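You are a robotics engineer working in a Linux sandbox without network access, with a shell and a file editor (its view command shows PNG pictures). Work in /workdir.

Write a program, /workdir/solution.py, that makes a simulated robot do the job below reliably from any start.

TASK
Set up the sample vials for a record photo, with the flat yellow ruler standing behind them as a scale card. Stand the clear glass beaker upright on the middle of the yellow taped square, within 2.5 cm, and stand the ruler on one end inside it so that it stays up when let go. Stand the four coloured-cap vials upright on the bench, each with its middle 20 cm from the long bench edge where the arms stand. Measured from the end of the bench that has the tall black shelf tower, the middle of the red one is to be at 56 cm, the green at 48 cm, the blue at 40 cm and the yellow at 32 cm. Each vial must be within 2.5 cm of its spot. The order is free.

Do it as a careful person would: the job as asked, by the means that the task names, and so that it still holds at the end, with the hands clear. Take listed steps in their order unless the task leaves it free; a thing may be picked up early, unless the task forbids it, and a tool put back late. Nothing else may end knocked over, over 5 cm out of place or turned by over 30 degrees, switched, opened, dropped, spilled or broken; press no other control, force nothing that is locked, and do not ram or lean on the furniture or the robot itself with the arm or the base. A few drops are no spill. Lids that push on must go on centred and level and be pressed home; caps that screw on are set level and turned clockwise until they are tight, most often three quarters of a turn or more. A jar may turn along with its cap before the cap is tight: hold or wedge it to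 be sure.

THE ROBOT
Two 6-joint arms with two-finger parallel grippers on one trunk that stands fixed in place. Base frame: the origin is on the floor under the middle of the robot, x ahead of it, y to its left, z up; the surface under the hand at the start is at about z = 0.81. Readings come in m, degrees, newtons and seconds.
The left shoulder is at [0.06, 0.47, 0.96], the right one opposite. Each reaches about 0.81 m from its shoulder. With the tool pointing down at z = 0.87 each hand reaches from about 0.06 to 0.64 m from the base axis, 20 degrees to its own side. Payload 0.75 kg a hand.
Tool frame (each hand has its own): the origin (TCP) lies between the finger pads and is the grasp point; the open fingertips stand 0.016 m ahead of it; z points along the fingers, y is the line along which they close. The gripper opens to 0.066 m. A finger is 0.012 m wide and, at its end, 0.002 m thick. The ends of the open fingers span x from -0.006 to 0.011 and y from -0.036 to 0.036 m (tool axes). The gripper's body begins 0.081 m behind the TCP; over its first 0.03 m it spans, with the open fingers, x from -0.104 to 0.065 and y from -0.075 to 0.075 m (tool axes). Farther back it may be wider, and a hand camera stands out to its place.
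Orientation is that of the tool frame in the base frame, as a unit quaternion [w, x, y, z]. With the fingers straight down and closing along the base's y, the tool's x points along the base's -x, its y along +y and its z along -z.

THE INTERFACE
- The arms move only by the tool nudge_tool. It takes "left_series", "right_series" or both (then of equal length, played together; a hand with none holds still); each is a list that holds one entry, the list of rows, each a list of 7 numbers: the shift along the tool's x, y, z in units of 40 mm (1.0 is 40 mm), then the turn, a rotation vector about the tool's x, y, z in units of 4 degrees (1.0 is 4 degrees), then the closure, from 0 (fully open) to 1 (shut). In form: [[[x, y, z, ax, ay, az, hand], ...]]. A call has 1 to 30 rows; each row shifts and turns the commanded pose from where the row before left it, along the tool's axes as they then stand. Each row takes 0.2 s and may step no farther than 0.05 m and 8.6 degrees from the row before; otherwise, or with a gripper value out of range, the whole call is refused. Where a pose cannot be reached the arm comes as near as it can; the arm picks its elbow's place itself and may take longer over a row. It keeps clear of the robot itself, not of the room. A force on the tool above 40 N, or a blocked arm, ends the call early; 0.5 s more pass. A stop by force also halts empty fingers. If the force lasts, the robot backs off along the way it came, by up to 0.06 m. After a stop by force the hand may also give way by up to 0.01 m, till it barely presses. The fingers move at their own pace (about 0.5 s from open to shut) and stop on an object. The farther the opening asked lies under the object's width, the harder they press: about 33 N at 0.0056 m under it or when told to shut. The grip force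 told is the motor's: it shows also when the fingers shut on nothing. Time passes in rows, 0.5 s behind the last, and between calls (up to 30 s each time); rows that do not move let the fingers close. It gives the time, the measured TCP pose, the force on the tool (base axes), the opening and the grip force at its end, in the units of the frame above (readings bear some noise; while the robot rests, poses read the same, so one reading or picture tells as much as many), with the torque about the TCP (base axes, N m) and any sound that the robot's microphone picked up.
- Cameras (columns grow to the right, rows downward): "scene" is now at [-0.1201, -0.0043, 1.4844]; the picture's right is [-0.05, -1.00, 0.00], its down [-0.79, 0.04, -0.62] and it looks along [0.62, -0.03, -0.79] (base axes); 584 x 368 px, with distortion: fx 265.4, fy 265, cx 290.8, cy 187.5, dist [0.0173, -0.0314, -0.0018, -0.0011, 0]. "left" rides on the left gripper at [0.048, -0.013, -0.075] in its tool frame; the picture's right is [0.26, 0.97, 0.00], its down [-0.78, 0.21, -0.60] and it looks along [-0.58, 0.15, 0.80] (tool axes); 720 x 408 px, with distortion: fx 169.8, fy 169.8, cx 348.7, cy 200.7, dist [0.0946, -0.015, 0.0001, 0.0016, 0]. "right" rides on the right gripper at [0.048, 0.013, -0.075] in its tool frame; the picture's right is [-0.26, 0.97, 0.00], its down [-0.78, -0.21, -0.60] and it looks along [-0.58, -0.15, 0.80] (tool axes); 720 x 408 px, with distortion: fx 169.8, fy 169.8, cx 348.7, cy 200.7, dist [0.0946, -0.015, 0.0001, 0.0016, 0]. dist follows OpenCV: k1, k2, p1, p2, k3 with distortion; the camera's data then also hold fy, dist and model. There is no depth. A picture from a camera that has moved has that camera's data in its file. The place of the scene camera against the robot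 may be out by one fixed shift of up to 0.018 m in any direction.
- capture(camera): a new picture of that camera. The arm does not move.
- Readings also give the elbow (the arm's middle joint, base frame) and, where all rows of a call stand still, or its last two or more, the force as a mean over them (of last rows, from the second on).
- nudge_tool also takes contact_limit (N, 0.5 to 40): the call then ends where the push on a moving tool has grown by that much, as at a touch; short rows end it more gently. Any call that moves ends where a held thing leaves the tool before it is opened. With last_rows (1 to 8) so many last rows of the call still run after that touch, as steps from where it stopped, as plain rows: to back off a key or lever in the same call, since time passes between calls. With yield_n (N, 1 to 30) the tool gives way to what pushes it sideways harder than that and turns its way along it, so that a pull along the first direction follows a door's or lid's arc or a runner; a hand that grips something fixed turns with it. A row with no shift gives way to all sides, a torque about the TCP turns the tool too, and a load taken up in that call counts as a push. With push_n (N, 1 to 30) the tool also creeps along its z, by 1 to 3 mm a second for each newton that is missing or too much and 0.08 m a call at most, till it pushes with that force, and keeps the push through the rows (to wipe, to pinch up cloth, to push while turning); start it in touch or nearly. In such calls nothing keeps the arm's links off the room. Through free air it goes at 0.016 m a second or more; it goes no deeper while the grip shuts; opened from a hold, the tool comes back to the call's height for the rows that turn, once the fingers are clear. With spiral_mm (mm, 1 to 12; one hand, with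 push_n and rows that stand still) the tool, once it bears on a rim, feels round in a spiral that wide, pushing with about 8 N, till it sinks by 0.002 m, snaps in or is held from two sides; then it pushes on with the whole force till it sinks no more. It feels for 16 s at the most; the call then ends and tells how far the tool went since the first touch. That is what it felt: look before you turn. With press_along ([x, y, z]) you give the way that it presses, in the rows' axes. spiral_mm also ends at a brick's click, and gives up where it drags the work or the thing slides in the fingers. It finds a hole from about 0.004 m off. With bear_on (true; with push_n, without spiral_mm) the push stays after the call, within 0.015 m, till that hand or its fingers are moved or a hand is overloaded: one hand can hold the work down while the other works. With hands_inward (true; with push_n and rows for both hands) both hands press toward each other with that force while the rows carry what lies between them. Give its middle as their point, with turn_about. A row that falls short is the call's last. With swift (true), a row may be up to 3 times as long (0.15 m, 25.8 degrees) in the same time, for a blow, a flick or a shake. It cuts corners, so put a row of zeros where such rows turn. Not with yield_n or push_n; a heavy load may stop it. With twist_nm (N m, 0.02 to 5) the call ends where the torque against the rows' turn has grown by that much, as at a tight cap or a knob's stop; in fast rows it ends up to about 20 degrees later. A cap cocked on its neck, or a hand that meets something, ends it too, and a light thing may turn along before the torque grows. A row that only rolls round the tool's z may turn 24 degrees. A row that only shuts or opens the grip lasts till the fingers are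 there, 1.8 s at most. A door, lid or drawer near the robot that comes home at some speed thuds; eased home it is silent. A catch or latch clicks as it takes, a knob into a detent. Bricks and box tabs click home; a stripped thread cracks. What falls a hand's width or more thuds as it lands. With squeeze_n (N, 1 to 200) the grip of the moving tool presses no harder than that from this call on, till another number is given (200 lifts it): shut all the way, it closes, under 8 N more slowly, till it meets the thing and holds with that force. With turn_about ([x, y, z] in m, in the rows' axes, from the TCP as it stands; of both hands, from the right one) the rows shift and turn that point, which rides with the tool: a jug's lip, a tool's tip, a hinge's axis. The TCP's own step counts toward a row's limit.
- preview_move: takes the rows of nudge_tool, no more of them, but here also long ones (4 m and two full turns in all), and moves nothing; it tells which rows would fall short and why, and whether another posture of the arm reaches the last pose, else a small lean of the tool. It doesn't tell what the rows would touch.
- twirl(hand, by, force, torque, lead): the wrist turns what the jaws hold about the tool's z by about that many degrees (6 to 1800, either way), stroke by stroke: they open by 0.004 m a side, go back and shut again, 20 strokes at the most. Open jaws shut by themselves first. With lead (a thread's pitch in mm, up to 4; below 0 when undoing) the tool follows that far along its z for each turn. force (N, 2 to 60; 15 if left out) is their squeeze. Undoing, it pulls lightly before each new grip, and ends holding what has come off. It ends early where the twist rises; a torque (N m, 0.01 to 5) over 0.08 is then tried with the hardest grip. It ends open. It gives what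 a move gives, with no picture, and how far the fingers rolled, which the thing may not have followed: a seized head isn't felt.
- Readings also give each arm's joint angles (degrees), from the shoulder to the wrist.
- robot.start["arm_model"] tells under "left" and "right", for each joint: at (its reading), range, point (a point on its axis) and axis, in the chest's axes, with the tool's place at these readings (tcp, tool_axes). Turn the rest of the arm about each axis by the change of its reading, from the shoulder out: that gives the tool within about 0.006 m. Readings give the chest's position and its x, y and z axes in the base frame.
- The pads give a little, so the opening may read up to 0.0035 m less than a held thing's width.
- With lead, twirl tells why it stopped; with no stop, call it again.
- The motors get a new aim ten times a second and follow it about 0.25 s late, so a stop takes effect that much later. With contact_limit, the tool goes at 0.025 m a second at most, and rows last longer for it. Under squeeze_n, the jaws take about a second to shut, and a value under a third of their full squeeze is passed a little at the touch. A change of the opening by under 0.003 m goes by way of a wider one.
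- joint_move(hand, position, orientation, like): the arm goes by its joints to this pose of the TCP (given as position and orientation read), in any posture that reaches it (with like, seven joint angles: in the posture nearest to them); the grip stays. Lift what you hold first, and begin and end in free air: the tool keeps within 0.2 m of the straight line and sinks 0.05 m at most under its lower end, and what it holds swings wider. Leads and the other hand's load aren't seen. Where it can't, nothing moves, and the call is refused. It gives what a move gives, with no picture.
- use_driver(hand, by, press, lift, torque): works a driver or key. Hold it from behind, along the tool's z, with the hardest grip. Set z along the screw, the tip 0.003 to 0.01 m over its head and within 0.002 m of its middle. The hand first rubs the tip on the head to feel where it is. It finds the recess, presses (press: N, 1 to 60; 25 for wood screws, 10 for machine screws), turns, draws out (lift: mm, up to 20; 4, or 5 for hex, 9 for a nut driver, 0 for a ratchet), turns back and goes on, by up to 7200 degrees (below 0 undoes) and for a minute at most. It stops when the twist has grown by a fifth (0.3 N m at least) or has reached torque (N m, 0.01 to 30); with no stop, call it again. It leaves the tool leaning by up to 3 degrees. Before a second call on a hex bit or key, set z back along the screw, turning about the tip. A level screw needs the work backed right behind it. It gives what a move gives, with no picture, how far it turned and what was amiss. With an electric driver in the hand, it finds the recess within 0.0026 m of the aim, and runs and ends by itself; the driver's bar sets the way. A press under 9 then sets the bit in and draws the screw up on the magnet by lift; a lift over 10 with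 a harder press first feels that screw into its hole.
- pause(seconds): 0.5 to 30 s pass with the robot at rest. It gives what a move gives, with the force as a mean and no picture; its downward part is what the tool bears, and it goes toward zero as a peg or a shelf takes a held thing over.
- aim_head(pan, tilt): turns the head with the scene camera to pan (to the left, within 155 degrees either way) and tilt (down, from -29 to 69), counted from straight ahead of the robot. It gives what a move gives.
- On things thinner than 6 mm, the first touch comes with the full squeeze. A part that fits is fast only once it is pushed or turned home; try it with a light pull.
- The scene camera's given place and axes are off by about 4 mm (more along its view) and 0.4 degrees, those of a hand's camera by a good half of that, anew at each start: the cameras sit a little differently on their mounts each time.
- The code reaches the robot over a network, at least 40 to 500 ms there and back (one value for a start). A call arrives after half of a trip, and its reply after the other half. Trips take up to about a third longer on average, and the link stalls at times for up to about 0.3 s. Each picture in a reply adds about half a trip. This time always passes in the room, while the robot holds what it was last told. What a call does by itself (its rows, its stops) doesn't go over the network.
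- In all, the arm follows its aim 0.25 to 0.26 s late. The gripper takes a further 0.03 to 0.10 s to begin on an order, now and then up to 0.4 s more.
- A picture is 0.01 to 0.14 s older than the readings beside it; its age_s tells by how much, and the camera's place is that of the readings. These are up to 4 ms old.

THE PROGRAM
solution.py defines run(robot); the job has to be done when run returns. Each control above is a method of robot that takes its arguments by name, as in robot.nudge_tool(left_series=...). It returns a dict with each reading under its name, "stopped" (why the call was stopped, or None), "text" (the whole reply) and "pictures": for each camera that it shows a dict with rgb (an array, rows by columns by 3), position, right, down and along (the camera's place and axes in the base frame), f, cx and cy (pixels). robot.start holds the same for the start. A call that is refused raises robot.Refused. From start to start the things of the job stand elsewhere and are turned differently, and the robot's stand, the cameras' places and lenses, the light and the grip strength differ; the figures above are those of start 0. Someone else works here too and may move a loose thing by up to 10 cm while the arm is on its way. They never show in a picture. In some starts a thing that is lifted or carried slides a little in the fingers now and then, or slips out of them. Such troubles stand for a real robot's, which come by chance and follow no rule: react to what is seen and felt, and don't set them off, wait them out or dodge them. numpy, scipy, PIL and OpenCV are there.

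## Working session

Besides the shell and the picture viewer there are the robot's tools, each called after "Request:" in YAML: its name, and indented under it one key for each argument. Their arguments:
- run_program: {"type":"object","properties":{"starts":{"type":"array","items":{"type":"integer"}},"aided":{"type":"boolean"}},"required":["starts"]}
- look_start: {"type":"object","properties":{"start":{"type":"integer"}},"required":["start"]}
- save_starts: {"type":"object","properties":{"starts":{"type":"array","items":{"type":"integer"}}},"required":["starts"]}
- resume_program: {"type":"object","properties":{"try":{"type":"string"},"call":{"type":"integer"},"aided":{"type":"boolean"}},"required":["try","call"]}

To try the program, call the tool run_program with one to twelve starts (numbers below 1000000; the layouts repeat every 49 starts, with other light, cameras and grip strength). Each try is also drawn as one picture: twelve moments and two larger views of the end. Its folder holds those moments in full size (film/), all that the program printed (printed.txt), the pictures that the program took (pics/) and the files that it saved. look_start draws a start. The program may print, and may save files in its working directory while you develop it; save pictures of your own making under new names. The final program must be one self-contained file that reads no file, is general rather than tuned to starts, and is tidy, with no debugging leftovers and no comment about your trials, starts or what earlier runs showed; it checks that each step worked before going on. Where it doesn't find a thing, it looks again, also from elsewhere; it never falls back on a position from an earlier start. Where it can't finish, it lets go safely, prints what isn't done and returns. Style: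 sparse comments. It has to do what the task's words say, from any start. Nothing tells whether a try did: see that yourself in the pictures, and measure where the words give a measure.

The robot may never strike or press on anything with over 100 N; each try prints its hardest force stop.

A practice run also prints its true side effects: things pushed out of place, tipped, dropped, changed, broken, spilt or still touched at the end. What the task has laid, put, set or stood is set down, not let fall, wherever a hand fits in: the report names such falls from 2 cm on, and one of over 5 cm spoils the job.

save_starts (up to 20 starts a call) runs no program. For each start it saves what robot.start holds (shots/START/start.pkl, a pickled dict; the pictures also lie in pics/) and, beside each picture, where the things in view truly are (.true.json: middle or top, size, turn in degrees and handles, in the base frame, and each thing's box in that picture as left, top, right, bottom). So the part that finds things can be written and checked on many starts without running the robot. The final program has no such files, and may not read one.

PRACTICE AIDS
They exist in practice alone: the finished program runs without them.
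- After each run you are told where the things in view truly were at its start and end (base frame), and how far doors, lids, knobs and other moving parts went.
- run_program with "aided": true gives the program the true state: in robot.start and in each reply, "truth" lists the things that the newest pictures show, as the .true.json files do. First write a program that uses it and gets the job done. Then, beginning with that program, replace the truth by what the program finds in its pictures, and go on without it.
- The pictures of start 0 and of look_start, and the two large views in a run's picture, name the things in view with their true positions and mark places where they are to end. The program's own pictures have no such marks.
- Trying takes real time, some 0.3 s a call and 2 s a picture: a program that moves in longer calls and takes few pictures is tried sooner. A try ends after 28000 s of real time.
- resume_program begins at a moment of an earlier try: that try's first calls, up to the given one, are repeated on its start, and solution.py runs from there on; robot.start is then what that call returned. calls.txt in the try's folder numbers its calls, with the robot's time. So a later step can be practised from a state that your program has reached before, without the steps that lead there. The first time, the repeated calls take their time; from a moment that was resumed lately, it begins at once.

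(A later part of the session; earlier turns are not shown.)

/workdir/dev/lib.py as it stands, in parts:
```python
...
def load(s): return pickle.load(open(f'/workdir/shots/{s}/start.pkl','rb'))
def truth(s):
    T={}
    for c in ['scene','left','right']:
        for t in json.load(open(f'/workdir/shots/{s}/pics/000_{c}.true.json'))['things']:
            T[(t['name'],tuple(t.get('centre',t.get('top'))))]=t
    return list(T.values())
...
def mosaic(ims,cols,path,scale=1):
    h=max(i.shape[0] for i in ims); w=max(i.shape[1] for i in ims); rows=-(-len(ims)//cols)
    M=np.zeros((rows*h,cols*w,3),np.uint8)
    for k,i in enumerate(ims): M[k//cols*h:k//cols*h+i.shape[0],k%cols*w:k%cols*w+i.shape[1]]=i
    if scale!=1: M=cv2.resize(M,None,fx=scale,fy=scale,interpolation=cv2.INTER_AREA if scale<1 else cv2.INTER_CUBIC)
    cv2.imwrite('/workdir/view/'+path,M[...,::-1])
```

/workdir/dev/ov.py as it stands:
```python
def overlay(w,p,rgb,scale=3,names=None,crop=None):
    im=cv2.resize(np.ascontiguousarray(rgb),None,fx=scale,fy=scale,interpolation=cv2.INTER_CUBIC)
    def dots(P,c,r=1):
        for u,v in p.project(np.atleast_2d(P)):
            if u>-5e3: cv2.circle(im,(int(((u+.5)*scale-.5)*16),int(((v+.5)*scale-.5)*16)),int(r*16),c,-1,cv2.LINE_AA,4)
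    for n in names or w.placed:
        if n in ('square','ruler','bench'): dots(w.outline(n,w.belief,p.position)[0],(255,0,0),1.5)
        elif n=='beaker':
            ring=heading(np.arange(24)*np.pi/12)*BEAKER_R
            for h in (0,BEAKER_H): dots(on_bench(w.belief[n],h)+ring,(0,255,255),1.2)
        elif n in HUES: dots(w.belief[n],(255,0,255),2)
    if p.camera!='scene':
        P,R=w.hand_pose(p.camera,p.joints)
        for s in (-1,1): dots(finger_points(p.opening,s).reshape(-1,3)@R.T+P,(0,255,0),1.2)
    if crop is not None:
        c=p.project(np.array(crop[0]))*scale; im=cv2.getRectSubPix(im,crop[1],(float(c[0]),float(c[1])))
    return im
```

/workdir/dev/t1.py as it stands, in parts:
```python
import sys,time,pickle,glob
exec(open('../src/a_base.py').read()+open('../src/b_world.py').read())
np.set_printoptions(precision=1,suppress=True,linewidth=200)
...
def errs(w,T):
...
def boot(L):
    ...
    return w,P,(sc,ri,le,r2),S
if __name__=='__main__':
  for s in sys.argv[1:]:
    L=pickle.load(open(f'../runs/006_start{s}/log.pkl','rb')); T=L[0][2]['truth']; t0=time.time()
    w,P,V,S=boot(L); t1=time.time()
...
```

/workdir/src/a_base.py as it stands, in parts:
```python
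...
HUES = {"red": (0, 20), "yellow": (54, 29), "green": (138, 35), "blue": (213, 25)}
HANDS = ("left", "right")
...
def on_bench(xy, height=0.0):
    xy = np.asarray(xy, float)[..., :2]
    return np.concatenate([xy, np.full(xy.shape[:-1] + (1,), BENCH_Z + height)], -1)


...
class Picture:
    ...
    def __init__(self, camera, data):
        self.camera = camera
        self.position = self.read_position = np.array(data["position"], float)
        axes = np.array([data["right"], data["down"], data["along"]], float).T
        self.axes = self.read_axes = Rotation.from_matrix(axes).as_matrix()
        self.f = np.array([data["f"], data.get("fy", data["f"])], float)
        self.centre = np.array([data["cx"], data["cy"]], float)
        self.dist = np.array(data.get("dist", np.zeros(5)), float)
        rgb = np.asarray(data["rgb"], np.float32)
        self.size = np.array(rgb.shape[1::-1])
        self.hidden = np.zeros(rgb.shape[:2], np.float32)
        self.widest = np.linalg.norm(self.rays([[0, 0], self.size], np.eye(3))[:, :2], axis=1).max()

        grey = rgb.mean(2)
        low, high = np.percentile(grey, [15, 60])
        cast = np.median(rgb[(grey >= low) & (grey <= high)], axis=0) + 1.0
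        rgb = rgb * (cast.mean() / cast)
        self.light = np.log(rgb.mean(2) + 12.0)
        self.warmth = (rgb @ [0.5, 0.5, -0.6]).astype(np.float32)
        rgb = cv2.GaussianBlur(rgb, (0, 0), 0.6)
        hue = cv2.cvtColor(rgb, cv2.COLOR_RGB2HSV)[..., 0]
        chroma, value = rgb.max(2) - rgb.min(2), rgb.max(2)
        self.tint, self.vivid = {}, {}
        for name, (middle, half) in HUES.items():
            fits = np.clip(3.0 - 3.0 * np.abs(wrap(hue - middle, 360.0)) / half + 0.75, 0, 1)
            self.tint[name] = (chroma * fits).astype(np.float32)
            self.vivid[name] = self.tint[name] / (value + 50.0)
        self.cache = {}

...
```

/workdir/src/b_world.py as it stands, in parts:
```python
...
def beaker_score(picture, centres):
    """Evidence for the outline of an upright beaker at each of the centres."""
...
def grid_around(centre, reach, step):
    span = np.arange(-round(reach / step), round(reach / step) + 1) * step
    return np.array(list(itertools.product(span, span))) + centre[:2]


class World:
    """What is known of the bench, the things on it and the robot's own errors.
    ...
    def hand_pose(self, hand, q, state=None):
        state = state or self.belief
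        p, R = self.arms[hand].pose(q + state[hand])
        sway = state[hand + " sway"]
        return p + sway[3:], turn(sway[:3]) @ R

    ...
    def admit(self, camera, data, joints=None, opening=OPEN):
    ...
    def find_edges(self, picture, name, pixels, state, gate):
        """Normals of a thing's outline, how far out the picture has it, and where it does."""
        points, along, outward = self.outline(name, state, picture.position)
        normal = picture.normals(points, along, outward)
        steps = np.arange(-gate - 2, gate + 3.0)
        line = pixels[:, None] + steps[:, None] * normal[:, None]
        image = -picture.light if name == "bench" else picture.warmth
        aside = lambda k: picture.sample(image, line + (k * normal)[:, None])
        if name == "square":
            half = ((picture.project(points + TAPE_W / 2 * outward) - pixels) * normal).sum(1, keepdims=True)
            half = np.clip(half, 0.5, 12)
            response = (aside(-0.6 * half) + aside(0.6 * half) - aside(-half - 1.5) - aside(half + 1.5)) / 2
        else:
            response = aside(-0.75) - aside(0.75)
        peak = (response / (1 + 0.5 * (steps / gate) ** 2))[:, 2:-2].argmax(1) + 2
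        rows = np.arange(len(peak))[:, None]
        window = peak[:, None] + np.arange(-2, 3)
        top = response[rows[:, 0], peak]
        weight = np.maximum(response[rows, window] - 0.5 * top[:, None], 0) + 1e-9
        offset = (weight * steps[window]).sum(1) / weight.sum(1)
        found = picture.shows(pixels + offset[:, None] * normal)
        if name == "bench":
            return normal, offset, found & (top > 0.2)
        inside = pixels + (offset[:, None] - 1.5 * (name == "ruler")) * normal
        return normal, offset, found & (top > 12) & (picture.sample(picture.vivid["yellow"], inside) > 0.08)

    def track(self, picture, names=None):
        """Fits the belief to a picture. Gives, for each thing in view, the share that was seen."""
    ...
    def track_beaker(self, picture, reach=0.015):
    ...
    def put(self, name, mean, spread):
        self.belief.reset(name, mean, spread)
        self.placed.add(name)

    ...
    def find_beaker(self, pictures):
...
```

```bash
cd /workdir; python3 - <<'EOF'
b=open('src/b_world.py').read()
b=b.replace('image = -picture.light if name == "bench" else picture.warmth','image = -picture.grey if name == "bench" else picture.warmth')
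b=b.replace('return normal, offset, found & (top > 0.2)','return normal, offset, found & (top > 25)')
open('src/b_world.py','w').write(b)
a=open('src/a_base.py').read()
a=a.replace('''        self.light = np.log(rgb.mean(2) + 12.0)
''','''        self.grey = rgb.mean(2)
        self.light = np.log(self.grey + 12.0)
''')
open('src/a_base.py','w').write(a)
EOF
cd dev; cat > t4.py <<'EOF'
exec(open('t1.py').read().split("if __name__")[0]); exec(open('ov.py').read())
from lib import mosaic
ims=[];vs=[]
for s in sys.argv[1:]:
    L=pickle.load(open(f'../runs/006_start{s}/log.pkl','rb')); T=L[0][2]['truth']
    w,P,V,S=boot(L); B=w.find_beaker(V[:3]); tb=[t for t in T if 'beaker' in t['name']][0]['centre']
    w.put('beaker',tb[:2],[.005,.005]); print(s,errs(w,T))
    out=[]
    for k in (3,4,5):
        p=w.admit(*P[k]); seen=w.track(p); 
        g=grid_around(w.belief['beaker'],.12,.003); sc=beaker_score(p,g); d=np.linalg.norm(g-w.belief['beaker'],axis=1)
        out.append(f'{sc[d<.015].max():.2f}/{sc[d>.03].max():.2f}'); w.track_beaker(p)
        if k==4: ims.append(overlay(w,p,P[k][1]['rgb'],2,crop=(on_bench(w.belief['beaker'],.06),(380,380))))
    print('   ',out,errs(w,T)); out=[]
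    for k in range(6,len(P)-1):
        p=w.admit(*P[k]); before=p.position.copy(); seen=w.track(p)
        out.append(''.join(n[0]+('+' if v>.3 else '-') for n,v in seen.items())+f'{np.linalg.norm(p.position-before)*1e3:.0f}')
        if k%2 and k in (7,11):
            n=min(HUES,key=lambda c:np.linalg.norm(w.belief[c]-w.hand_pose(p.camera,p.joints)[0])); vs.append(overlay(w,p,P[k][1]['rgb'],2,crop=(w.belief[n],(190,190))))
    print('   ',' '.join(out),errs(w,T))
mosaic(ims,5,'a.png');mosaic(vs,10,'b.png')
EOF
python3 t4.py 0 1 3 5 7 9 10 11 16 17 2>&1
```

```text
0 sq(1,2) ru(1,3) be(0,0) re(1,2) ye(2,3) gr(1,2) bl(1,2) bench(9,6,0.7)
    ['0.59/0.30', '0.11/0.11', '0.22/0.15'] sq(-2,2) ru(-1,2) be(0,3) re(-1,2) ye(-1,2) gr(-2,1) bl(-1,2) bench(6,6,0.4)
    s+r+b+y+g+b+1 s+r+b+y+g+b+1 s+r+b+y+g+b+1 s+b+y+b+0 r+b-r+g+10 r+r+g+1 s+r+b-y-g+b-0 s+r+g+1 sq(-2,3) ru(-3,3) be(-0,5) re(-3,4) ye(-1,3) gr(-3,4) bl(-1,3) bench(6,6,0.6)
1 sq(2,2) ru(3,3) be(0,0) re(4,3) ye(0,0) gr(2,1) bl(0,1) bench(5,8,0.4)
    ['0.59/0.22', '0.22/0.21', '0.31/0.20'] sq(1,0) ru(2,2) be(1,-1) re(2,2) ye(0,-1) gr(1,0) bl(0,-0) bench(5,5,0.4)
    r+b+r-y+b+2 r+b+y+b+0 s+b+y+g-1 s+b+y+0 r+b+r+g+11 r+r+g+2 s+r+b-y+g+5 s+g+1 sq(1,0) ru(0,1) be(2,-1) re(2,2) ye(1,-1) gr(1,1) bl(1,-1) bench(5,2,0.7)
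3 sq(2,3) ru(2,3) be(0,0) re(2,3) ye(1,1) gr(3,3) bl(1,1) bench(6,8,0.3)
    ['0.54/0.32', '0.06/0.14', '0.10/0.20'] sq(-0,1) ru(-1,1) be(2,-1) re(-2,2) ye(-1,-1) gr(-0,1) bl(-2,-1) bench(2,6,-0.1)
    r+b+r-y+b+1 r+b+y+b+1 s+b+y+g-1 s-b+y+0 s-r+b-r+y-g+11 r+b-r+y+g+1 s+b-g+1 s-b-g+1 sq(-0,-2) ru(-1,-0) be(2,-3) re(0,-1) ye(-2,-3) gr(0,-1) bl(-3,-2) bench(-0,5,-0.4)
5 sq(7,1) ru(7,1) be(0,0) re(7,1) ye(6,1) gr(6,2) bl(6,1) bench(11,7,0.4)
    ['0.47/0.32', '0.26/0.21', '0.30/0.18'] sq(3,-0) ru(5,2) be(4,-1) re(4,1) ye(3,-0) gr(3,1) bl(3,1) bench(9,5,0.1)
    s+r+b+y+b+3 s+r+b+b+1 s+r+b+r+y+b+1 r+b+r+y+b+0 s+r+b-r+y+g+b+16 r+b-r+y+g+2 s+b-y+g+2 s+b-g+2 sq(5,-1) ru(5,0) be(5,-3) re(6,-0) ye(5,-2) gr(5,-0) bl(5,-1) bench(10,4,0.1)
7 sq(-1,-0) ru(-1,1) be(0,0) re(0,1) ye(-2,-1) gr(-0,1) bl(-2,-1) bench(5,4,0.8)
    ['0.62/0.22', '0.31/0.22', '0.44/0.25'] sq(-2,-0) ru(-2,1) be(1,-2) re(-1,1) ye(-2,-1) gr(-1,1) bl(-2,-1) bench(4,3,0.8)
    r+b+y+b+2 r+b+y+b+0 s+b+y+1 s-b+y+0 s+r+b+r+g+6 s+r+b-r+1 r+b-r+g+1 r+g+1 sq(-2,-1) ru(-3,0) be(2,-4) re(-1,1) ye(-1,-3) gr(-1,2) bl(-2,-3) bench(4,0,0.9)
9 sq(3,-2) ru(3,-1) be(0,0) re(4,-1) ye(1,-2) gr(4,-1) bl(2,-2) bench(8,2,0.8)
    ['0.17/0.18', '0.30/0.26', '0.37/0.24'] sq(0,-5) ru(-0,-3) be(0,-2) re(1,-3) ye(-1,-6) gr(1,-4) bl(-1,-5) bench(3,-2,0.7)
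    r+b+y+b+2 s-r+b+b+2 s+b+y+1 s+b+y+1 r+b-r+g+b-6 r+b-r+g+2 s+r+b-r+g+1 s-r+b-r+g+1 sq(-0,-6) ru(-1,-4) be(-0,-2) re(0,-3) ye(-0,-6) gr(1,-3) bl(-1,-6) bench(2,-4,0.8)
10 sq(4,1) ru(5,2) be(0,0) re(5,2) ye(2,1) gr(5,2) bl(3,2) bench(11,5,1.1)
    ['0.47/0.23', '0.24/0.11', '0.25/0.14'] sq(5,2) ru(5,3) be(2,2) re(6,3) ye(3,2) gr(5,3) bl(3,3) bench(9,8,0.8)
    r+b+r+y+b+2 r+b+r+y+b+1 s+r+b+r+y+g-1 s-r+b+y+g+1 s+r+b-r+g+19 s+r+r+g+2 s+r+b+g+b+1 s-r+b-g+0 sq(1,2) ru(1,4) be(0,3) re(1,3) ye(2,3) gr(1,3) bl(2,3) bench(6,7,0.9)
11 sq(-2,4) ru(-3,4) be(0,0) re(-3,5) ye(-4,3) gr(-2,5) bl(-4,3) bench(5,5,1.0)
    ['0.58/0.31', '0.07/0.11', '0.15/0.22'] sq(-5,0) ru(-5,-0) be(-2,2) re(-6,1) ye(-6,-1) gr(-5,1) bl(-4,-1) bench(4,1,1.0)
    s+r+b+y+g-b+2 s-r+b+y+g-b+1 s+b+y+1 s+b+y+1 s+r+b+r+g+24 s+r+b-r+3 s+r+b+y-g+b+2 s+r+b-g+b+2 sq(-4,2) ru(-5,-0) be(-1,3) re(-4,4) ye(-4,0) gr(-3,3) bl(-4,-0) bench(2,1,0.8)
16 sq(3,0) ru(4,2) be(0,0) re(8,1) ye(5,-0) gr(5,1) bl(3,1) bench(6,7,0.3)
    ['0.00/0.11', '0.24/0.17', '0.32/0.17'] sq(-1,-3) ru(0,-0) be(5,6) re(3,-2) ye(1,-3) gr(3,-2) bl(-1,-1) bench(2,3,0.1)
    s+r+b+y+b+1 s+r+b+y+b+1 s+r+b+r-y+1 s+r+b+y+0 r+b-r+g+b+15 r+r+g+2 s+r-b-g+1 s+g+1 sq(-5,-0) ru(-5,-0) be(2,9) re(-3,-1) ye(-3,-1) gr(-3,-0) bl(-4,-0) bench(1,3,0.4)
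17 sq(4,-2) ru(5,-3) be(0,0) re(6,-2) ye(4,-3) gr(4,-2) bl(4,-3) bench(10,2,0.5)
    ['0.56/0.27', '0.10/0.13', '0.23/0.19'] sq(3,-3) ru(3,-3) be(3,-1) re(4,-2) ye(2,-3) gr(3,-2) bl(2,-3) bench(7,2,0.4)
    s+r+b+y+b+3 s+r+b+y+b+0 s+r+b+y+b+1 s+r+b+y+b+1 s-r+b+r+y-g+b+10 r+b+r+g+1 s+r+b-y+g+0 b-g+1 sq(1,-3) ru(1,-3) be(2,-1) re(1,-2) ye(1,-4) gr(1,-2) bl(1,-4) bench(6,1,0.1)
```

View /workdir/view/a.png

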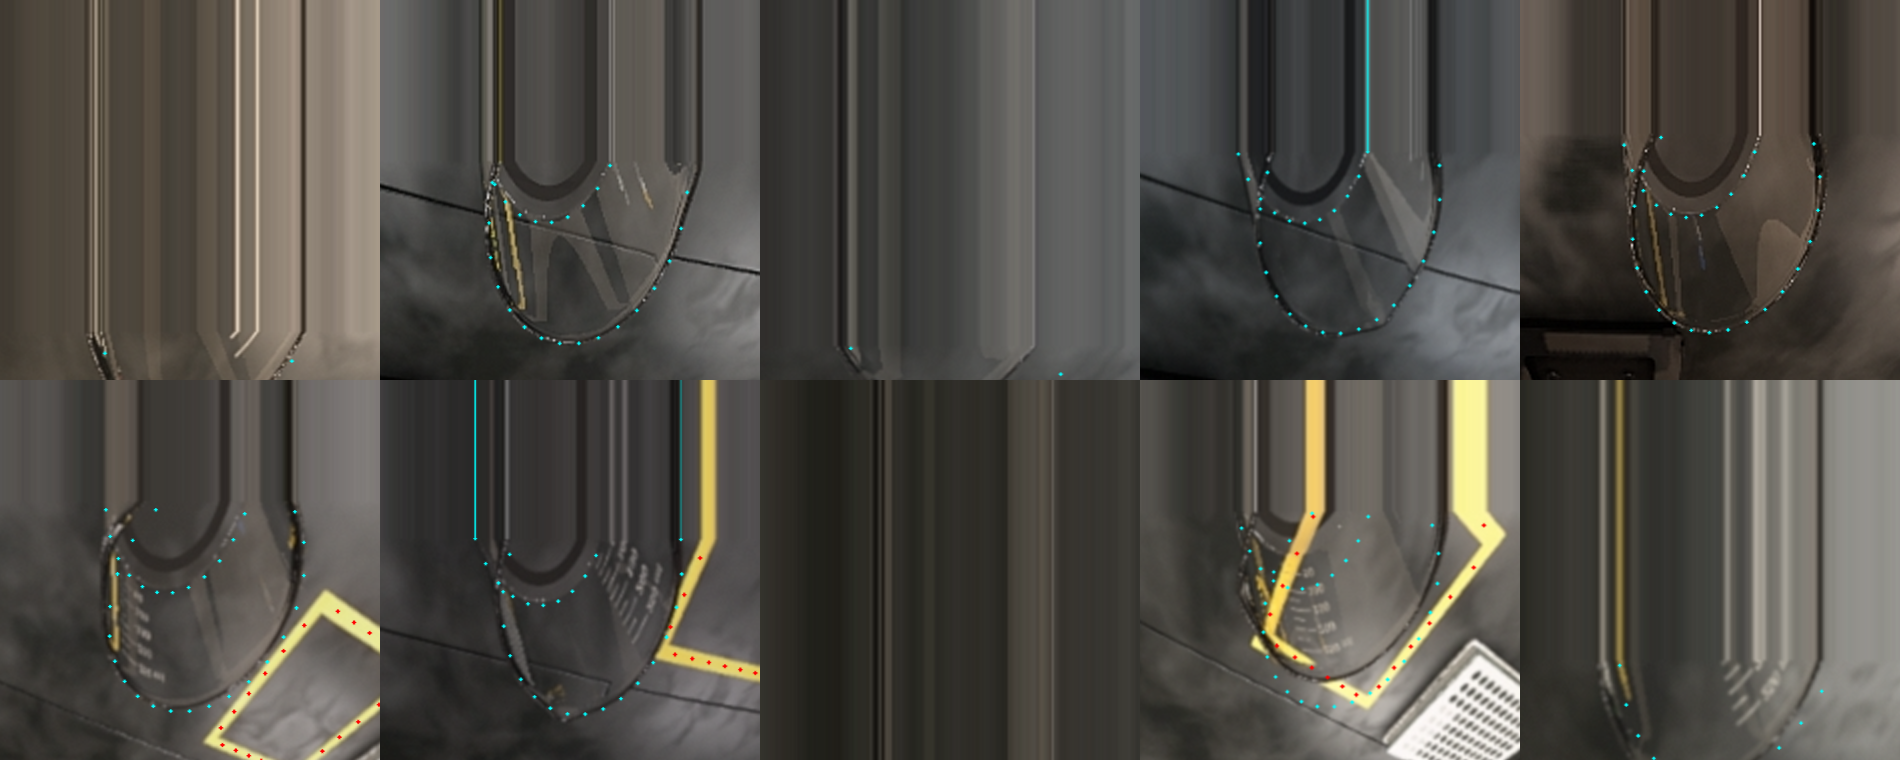

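View /workdir/view/b.png

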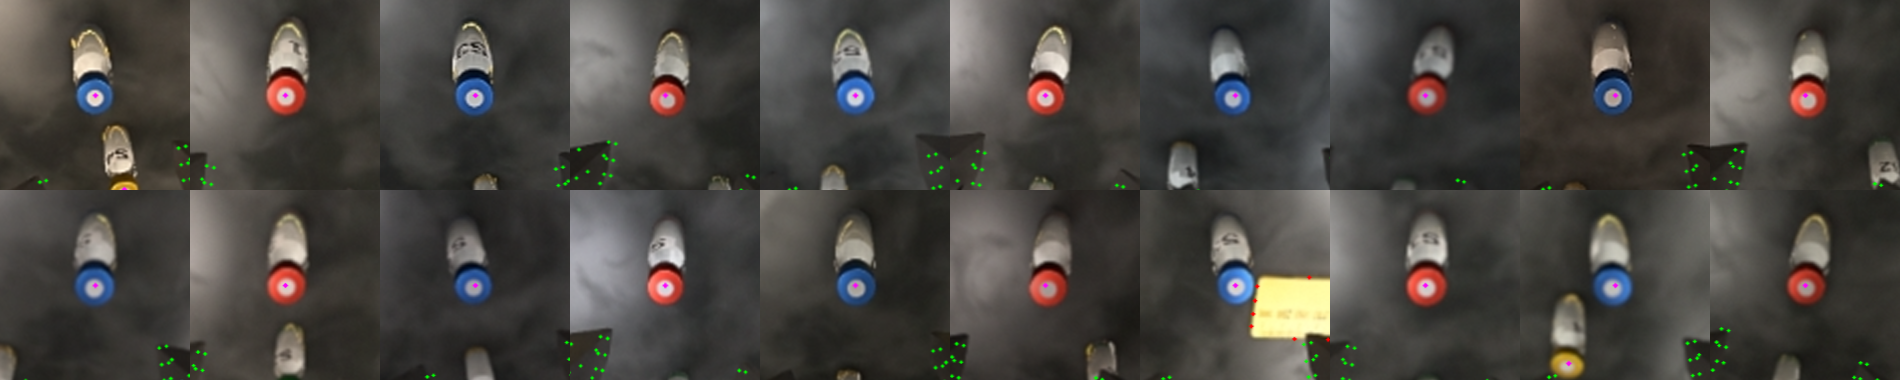

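```bash
cd /workdir/dev; cat > t5.py <<'EOF'
exec(open('t1.py').read().split("if __name__")[0])
from lib import truth
np.set_printoptions(precision=3,suppress=True,linewidth=200)
st=pickle.load(open('../shots/0/start.pkl','rb')); w=World(st)
for h in HANDS:
    a=w.arms[h]; print(h,np.degrees(a.range).tolist(),np.degrees(a.zero),a.axes.round(2).tolist(),np.linalg.norm(np.diff(a.points,axis=0),axis=1),a.wrist_back)
for s in range(20):
    T=truth(s); g=lambda n:[t for t in T if n in t['name']]
    f=lambda t:'(%.2f,%.2f)'%tuple(t.get('centre',t.get('top'))[:2])
    V=sorted(g('sample vial'),key=lambda t:t['centre'][1])
    print(s,'sq',f(g('square')[0]),'bk',f(g('beaker')[0]) if g('beaker') else None,'ru',f(g('ruler')[0]),int(g('ruler')[0]['yaw']),'v',*map(f,V),'pl',[f(t) for t in g('microplate')][:1],[ (t['name'][:10],f(t)) for t in g('rack')])
print({t['name']:(t.get('size'),t.get('foot_top_z')) for s in range(20) for t in truth(s)})
EOF
python3 t5.py
```

```text
left [[-175.0, 175.0], [-104.0, 70.0], [2.0, 178.0], [-175.0, 175.0], [-105.00000000000001, 126.0], [-175.0, 175.0]] [ 60.18  15.32  63.8   -0.04 101.64  60.15] [[0.0, 0.0, -1.0], [0.87, 0.5, 0.0], [0.87, 0.5, 0.0], [-0.49, 0.85, -0.19], [0.87, 0.5, 0.0], [0.01, -0.01, 1.0]] [0.048 0.306 0.2   0.1   0.105] 0.19981626560417945
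right [[-175.0, 175.0], [-104.0, 70.0], [2.0, 178.0], [-175.0, 175.0], [-105.00000000000001, 126.0], [-175.0, 175.0]] [49.99  5.95 76.55 -0.01 98.15 49.86] [[0.0, 0.0, 1.0], [-0.77, 0.64, 0.0], [-0.77, 0.64, 0.0], [0.64, 0.76, 0.13], [-0.77, 0.64, -0.0], [-0.01, -0.01, -1.0]] [0.048 0.306 0.2   0.1   0.105] 0.19971234313381833
0 sq (0.54,-0.06) bk (0.65,-0.14) ru (0.39,-0.05) 92 v (0.46,-0.29) (0.50,-0.28) (0.52,0.15) (0.43,0.20) pl ['(0.61,0.09)'] []
1 sq (0.54,-0.01) bk (0.58,-0.22) ru (0.34,0.01) 100 v (0.41,-0.26) (0.48,-0.23) (0.52,0.20) (0.43,0.20) pl ['(0.60,0.14)'] []
2 sq (0.54,0.04) bk (0.51,-0.06) ru (0.30,0.10) -90 v (0.34,-0.22) (0.42,-0.21) (0.45,0.25) (0.35,0.26) pl ['(0.54,0.15)'] [('vial rack', '(0.56,0.32)')]
3 sq (0.59,-0.01) bk (0.70,-0.18) ru (0.38,-0.01) -83 v (0.45,-0.27) (0.53,-0.26) (0.55,0.21) (0.47,0.24) pl [] []
4 sq (0.54,-0.01) bk (0.64,-0.19) ru (0.35,-0.08) 91 v (0.39,-0.23) (0.48,-0.21) (0.51,0.21) (0.43,0.25) pl ['(0.59,0.14)'] []
5 sq (0.54,0.09) bk (0.58,-0.15) ru (0.33,0.09) 85 v (0.46,-0.16) (0.40,-0.15) (0.48,0.28) (0.40,0.30) pl ['(0.59,0.24)'] []
6 sq (0.54,0.04) bk (0.46,-0.11) ru (0.31,0.07) 87 v (0.42,-0.25) (0.35,-0.23) (0.46,0.24) (0.38,0.29) pl ['(0.54,0.16)'] []
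7 sq (0.54,-0.01) bk (0.62,-0.27) ru (0.30,0.01) 108 v (0.36,-0.28) (0.45,-0.28) (0.38,0.20) (0.45,0.21) pl ['(0.54,0.10)'] [('vial rack', '(0.56,0.27)')]
8 sq (0.54,-0.01) bk (0.53,-0.12) ru (0.34,0.06) -94 v (0.42,-0.27) (0.48,-0.24) (0.51,0.18) (0.44,0.20) pl ['(0.61,0.14)'] []
9 sq (0.54,-0.01) bk (0.49,-0.16) ru (0.34,-0.01) -107 v (0.48,-0.28) (0.40,-0.25) (0.46,0.21) (0.41,0.22) pl ['(0.57,0.14)'] []
10 sq (0.54,-0.01) bk (0.55,-0.15) ru (0.32,0.06) 92 v (0.37,-0.28) (0.43,-0.27) (0.47,0.15) (0.39,0.19) pl ['(0.54,0.10)'] [('vial rack', '(0.56,0.27)')]
11 sq (0.54,-0.16) bk (0.71,-0.23) ru (0.34,-0.24) -85 v (0.40,-0.38) (0.49,-0.38) (0.50,0.04) (0.43,0.05) pl [] []
12 sq (0.54,0.09) bk (0.56,-0.06) ru (0.29,0.06) 106 v (0.40,-0.13) (0.31,-0.12) (0.39,0.30) (0.34,0.30) pl ['(0.50,0.24)'] [('vial rack', '(0.52,0.41)')]
13 sq (0.54,0.04) bk (0.45,-0.05) ru (0.31,0.09) 91 v (0.37,-0.18) (0.46,-0.17) (0.49,0.23) (0.40,0.25) pl ['(0.58,0.19)'] []
14 sq (0.54,-0.01) bk (0.60,-0.27) ru (0.33,0.02) -105 v (0.39,-0.29) (0.46,-0.27) (0.49,0.15) (0.42,0.18) pl ['(0.58,0.14)'] []
15 sq (0.54,0.04) bk (0.51,-0.04) ru (0.34,0.04) -90 v (0.47,-0.25) (0.39,-0.23) (0.51,0.24) (0.42,0.24) pl ['(0.59,0.19)'] []
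16 sq (0.54,0.04) bk (0.52,-0.03) ru (0.32,0.03) -63 v (0.44,-0.16) (0.36,-0.14) (0.48,0.27) (0.39,0.29) pl ['(0.57,0.19)'] []
17 sq (0.54,0.04) bk (0.63,-0.12) ru (0.29,0.08) 82 v (0.38,-0.19) (0.34,-0.19) (0.41,0.27) (0.34,0.30) pl ['(0.51,0.19)'] [('vial rack', '(0.53,0.36)')]
18 sq (0.54,-0.01) bk (0.63,-0.20) ru (0.28,0.04) -87 v (0.34,-0.26) (0.39,-0.25) (0.42,0.22) (0.36,0.24) pl ['(0.52,0.14)'] []
19 sq (0.54,0.04) bk (0.56,-0.15) ru (0.31,0.08) 62 v (0.46,-0.22) (0.39,-0.20) (0.49,0.23) (0.41,0.28) pl ['(0.58,0.19)'] [('vial rack', '(0.59,0.36)')]
{'sample vial': ([0.015, 0.015, 0.046], [0.81, 0.856]), 'black bench': ([1.21, 0.7], None), 'lab beaker': ([0.075, 0.071, 0.095], [0.81, 0.905]), 'yellow taped square': ([0.09, 0.09], None), 'ruler': ([0.312, 0.034, 0.003], [0.81, 0.813]), 'microplate lid': ([0.128, 0.085, 0.005], [0.82, 0.826]), 'microplate': ([0.128, 0.085, 0.014], [0.81, 0.824]), 'vial rack': ([0.128, 0.086, 0.028], [0.81, 0.838]), 'hundred gram test weight': ([0.022, 0.022, 0.039], [0.816, 0.855]), 'fifty gram test weight': ([0.018, 0.018, 0.03], [0.816, 0.846]), 'twenty gram test weight': ([0.013, 0.013, 0.023], [0.816, 0.838]), 'test weight stand': ([0.104, 0.042, 0.016], [0.81, 0.826])}
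```

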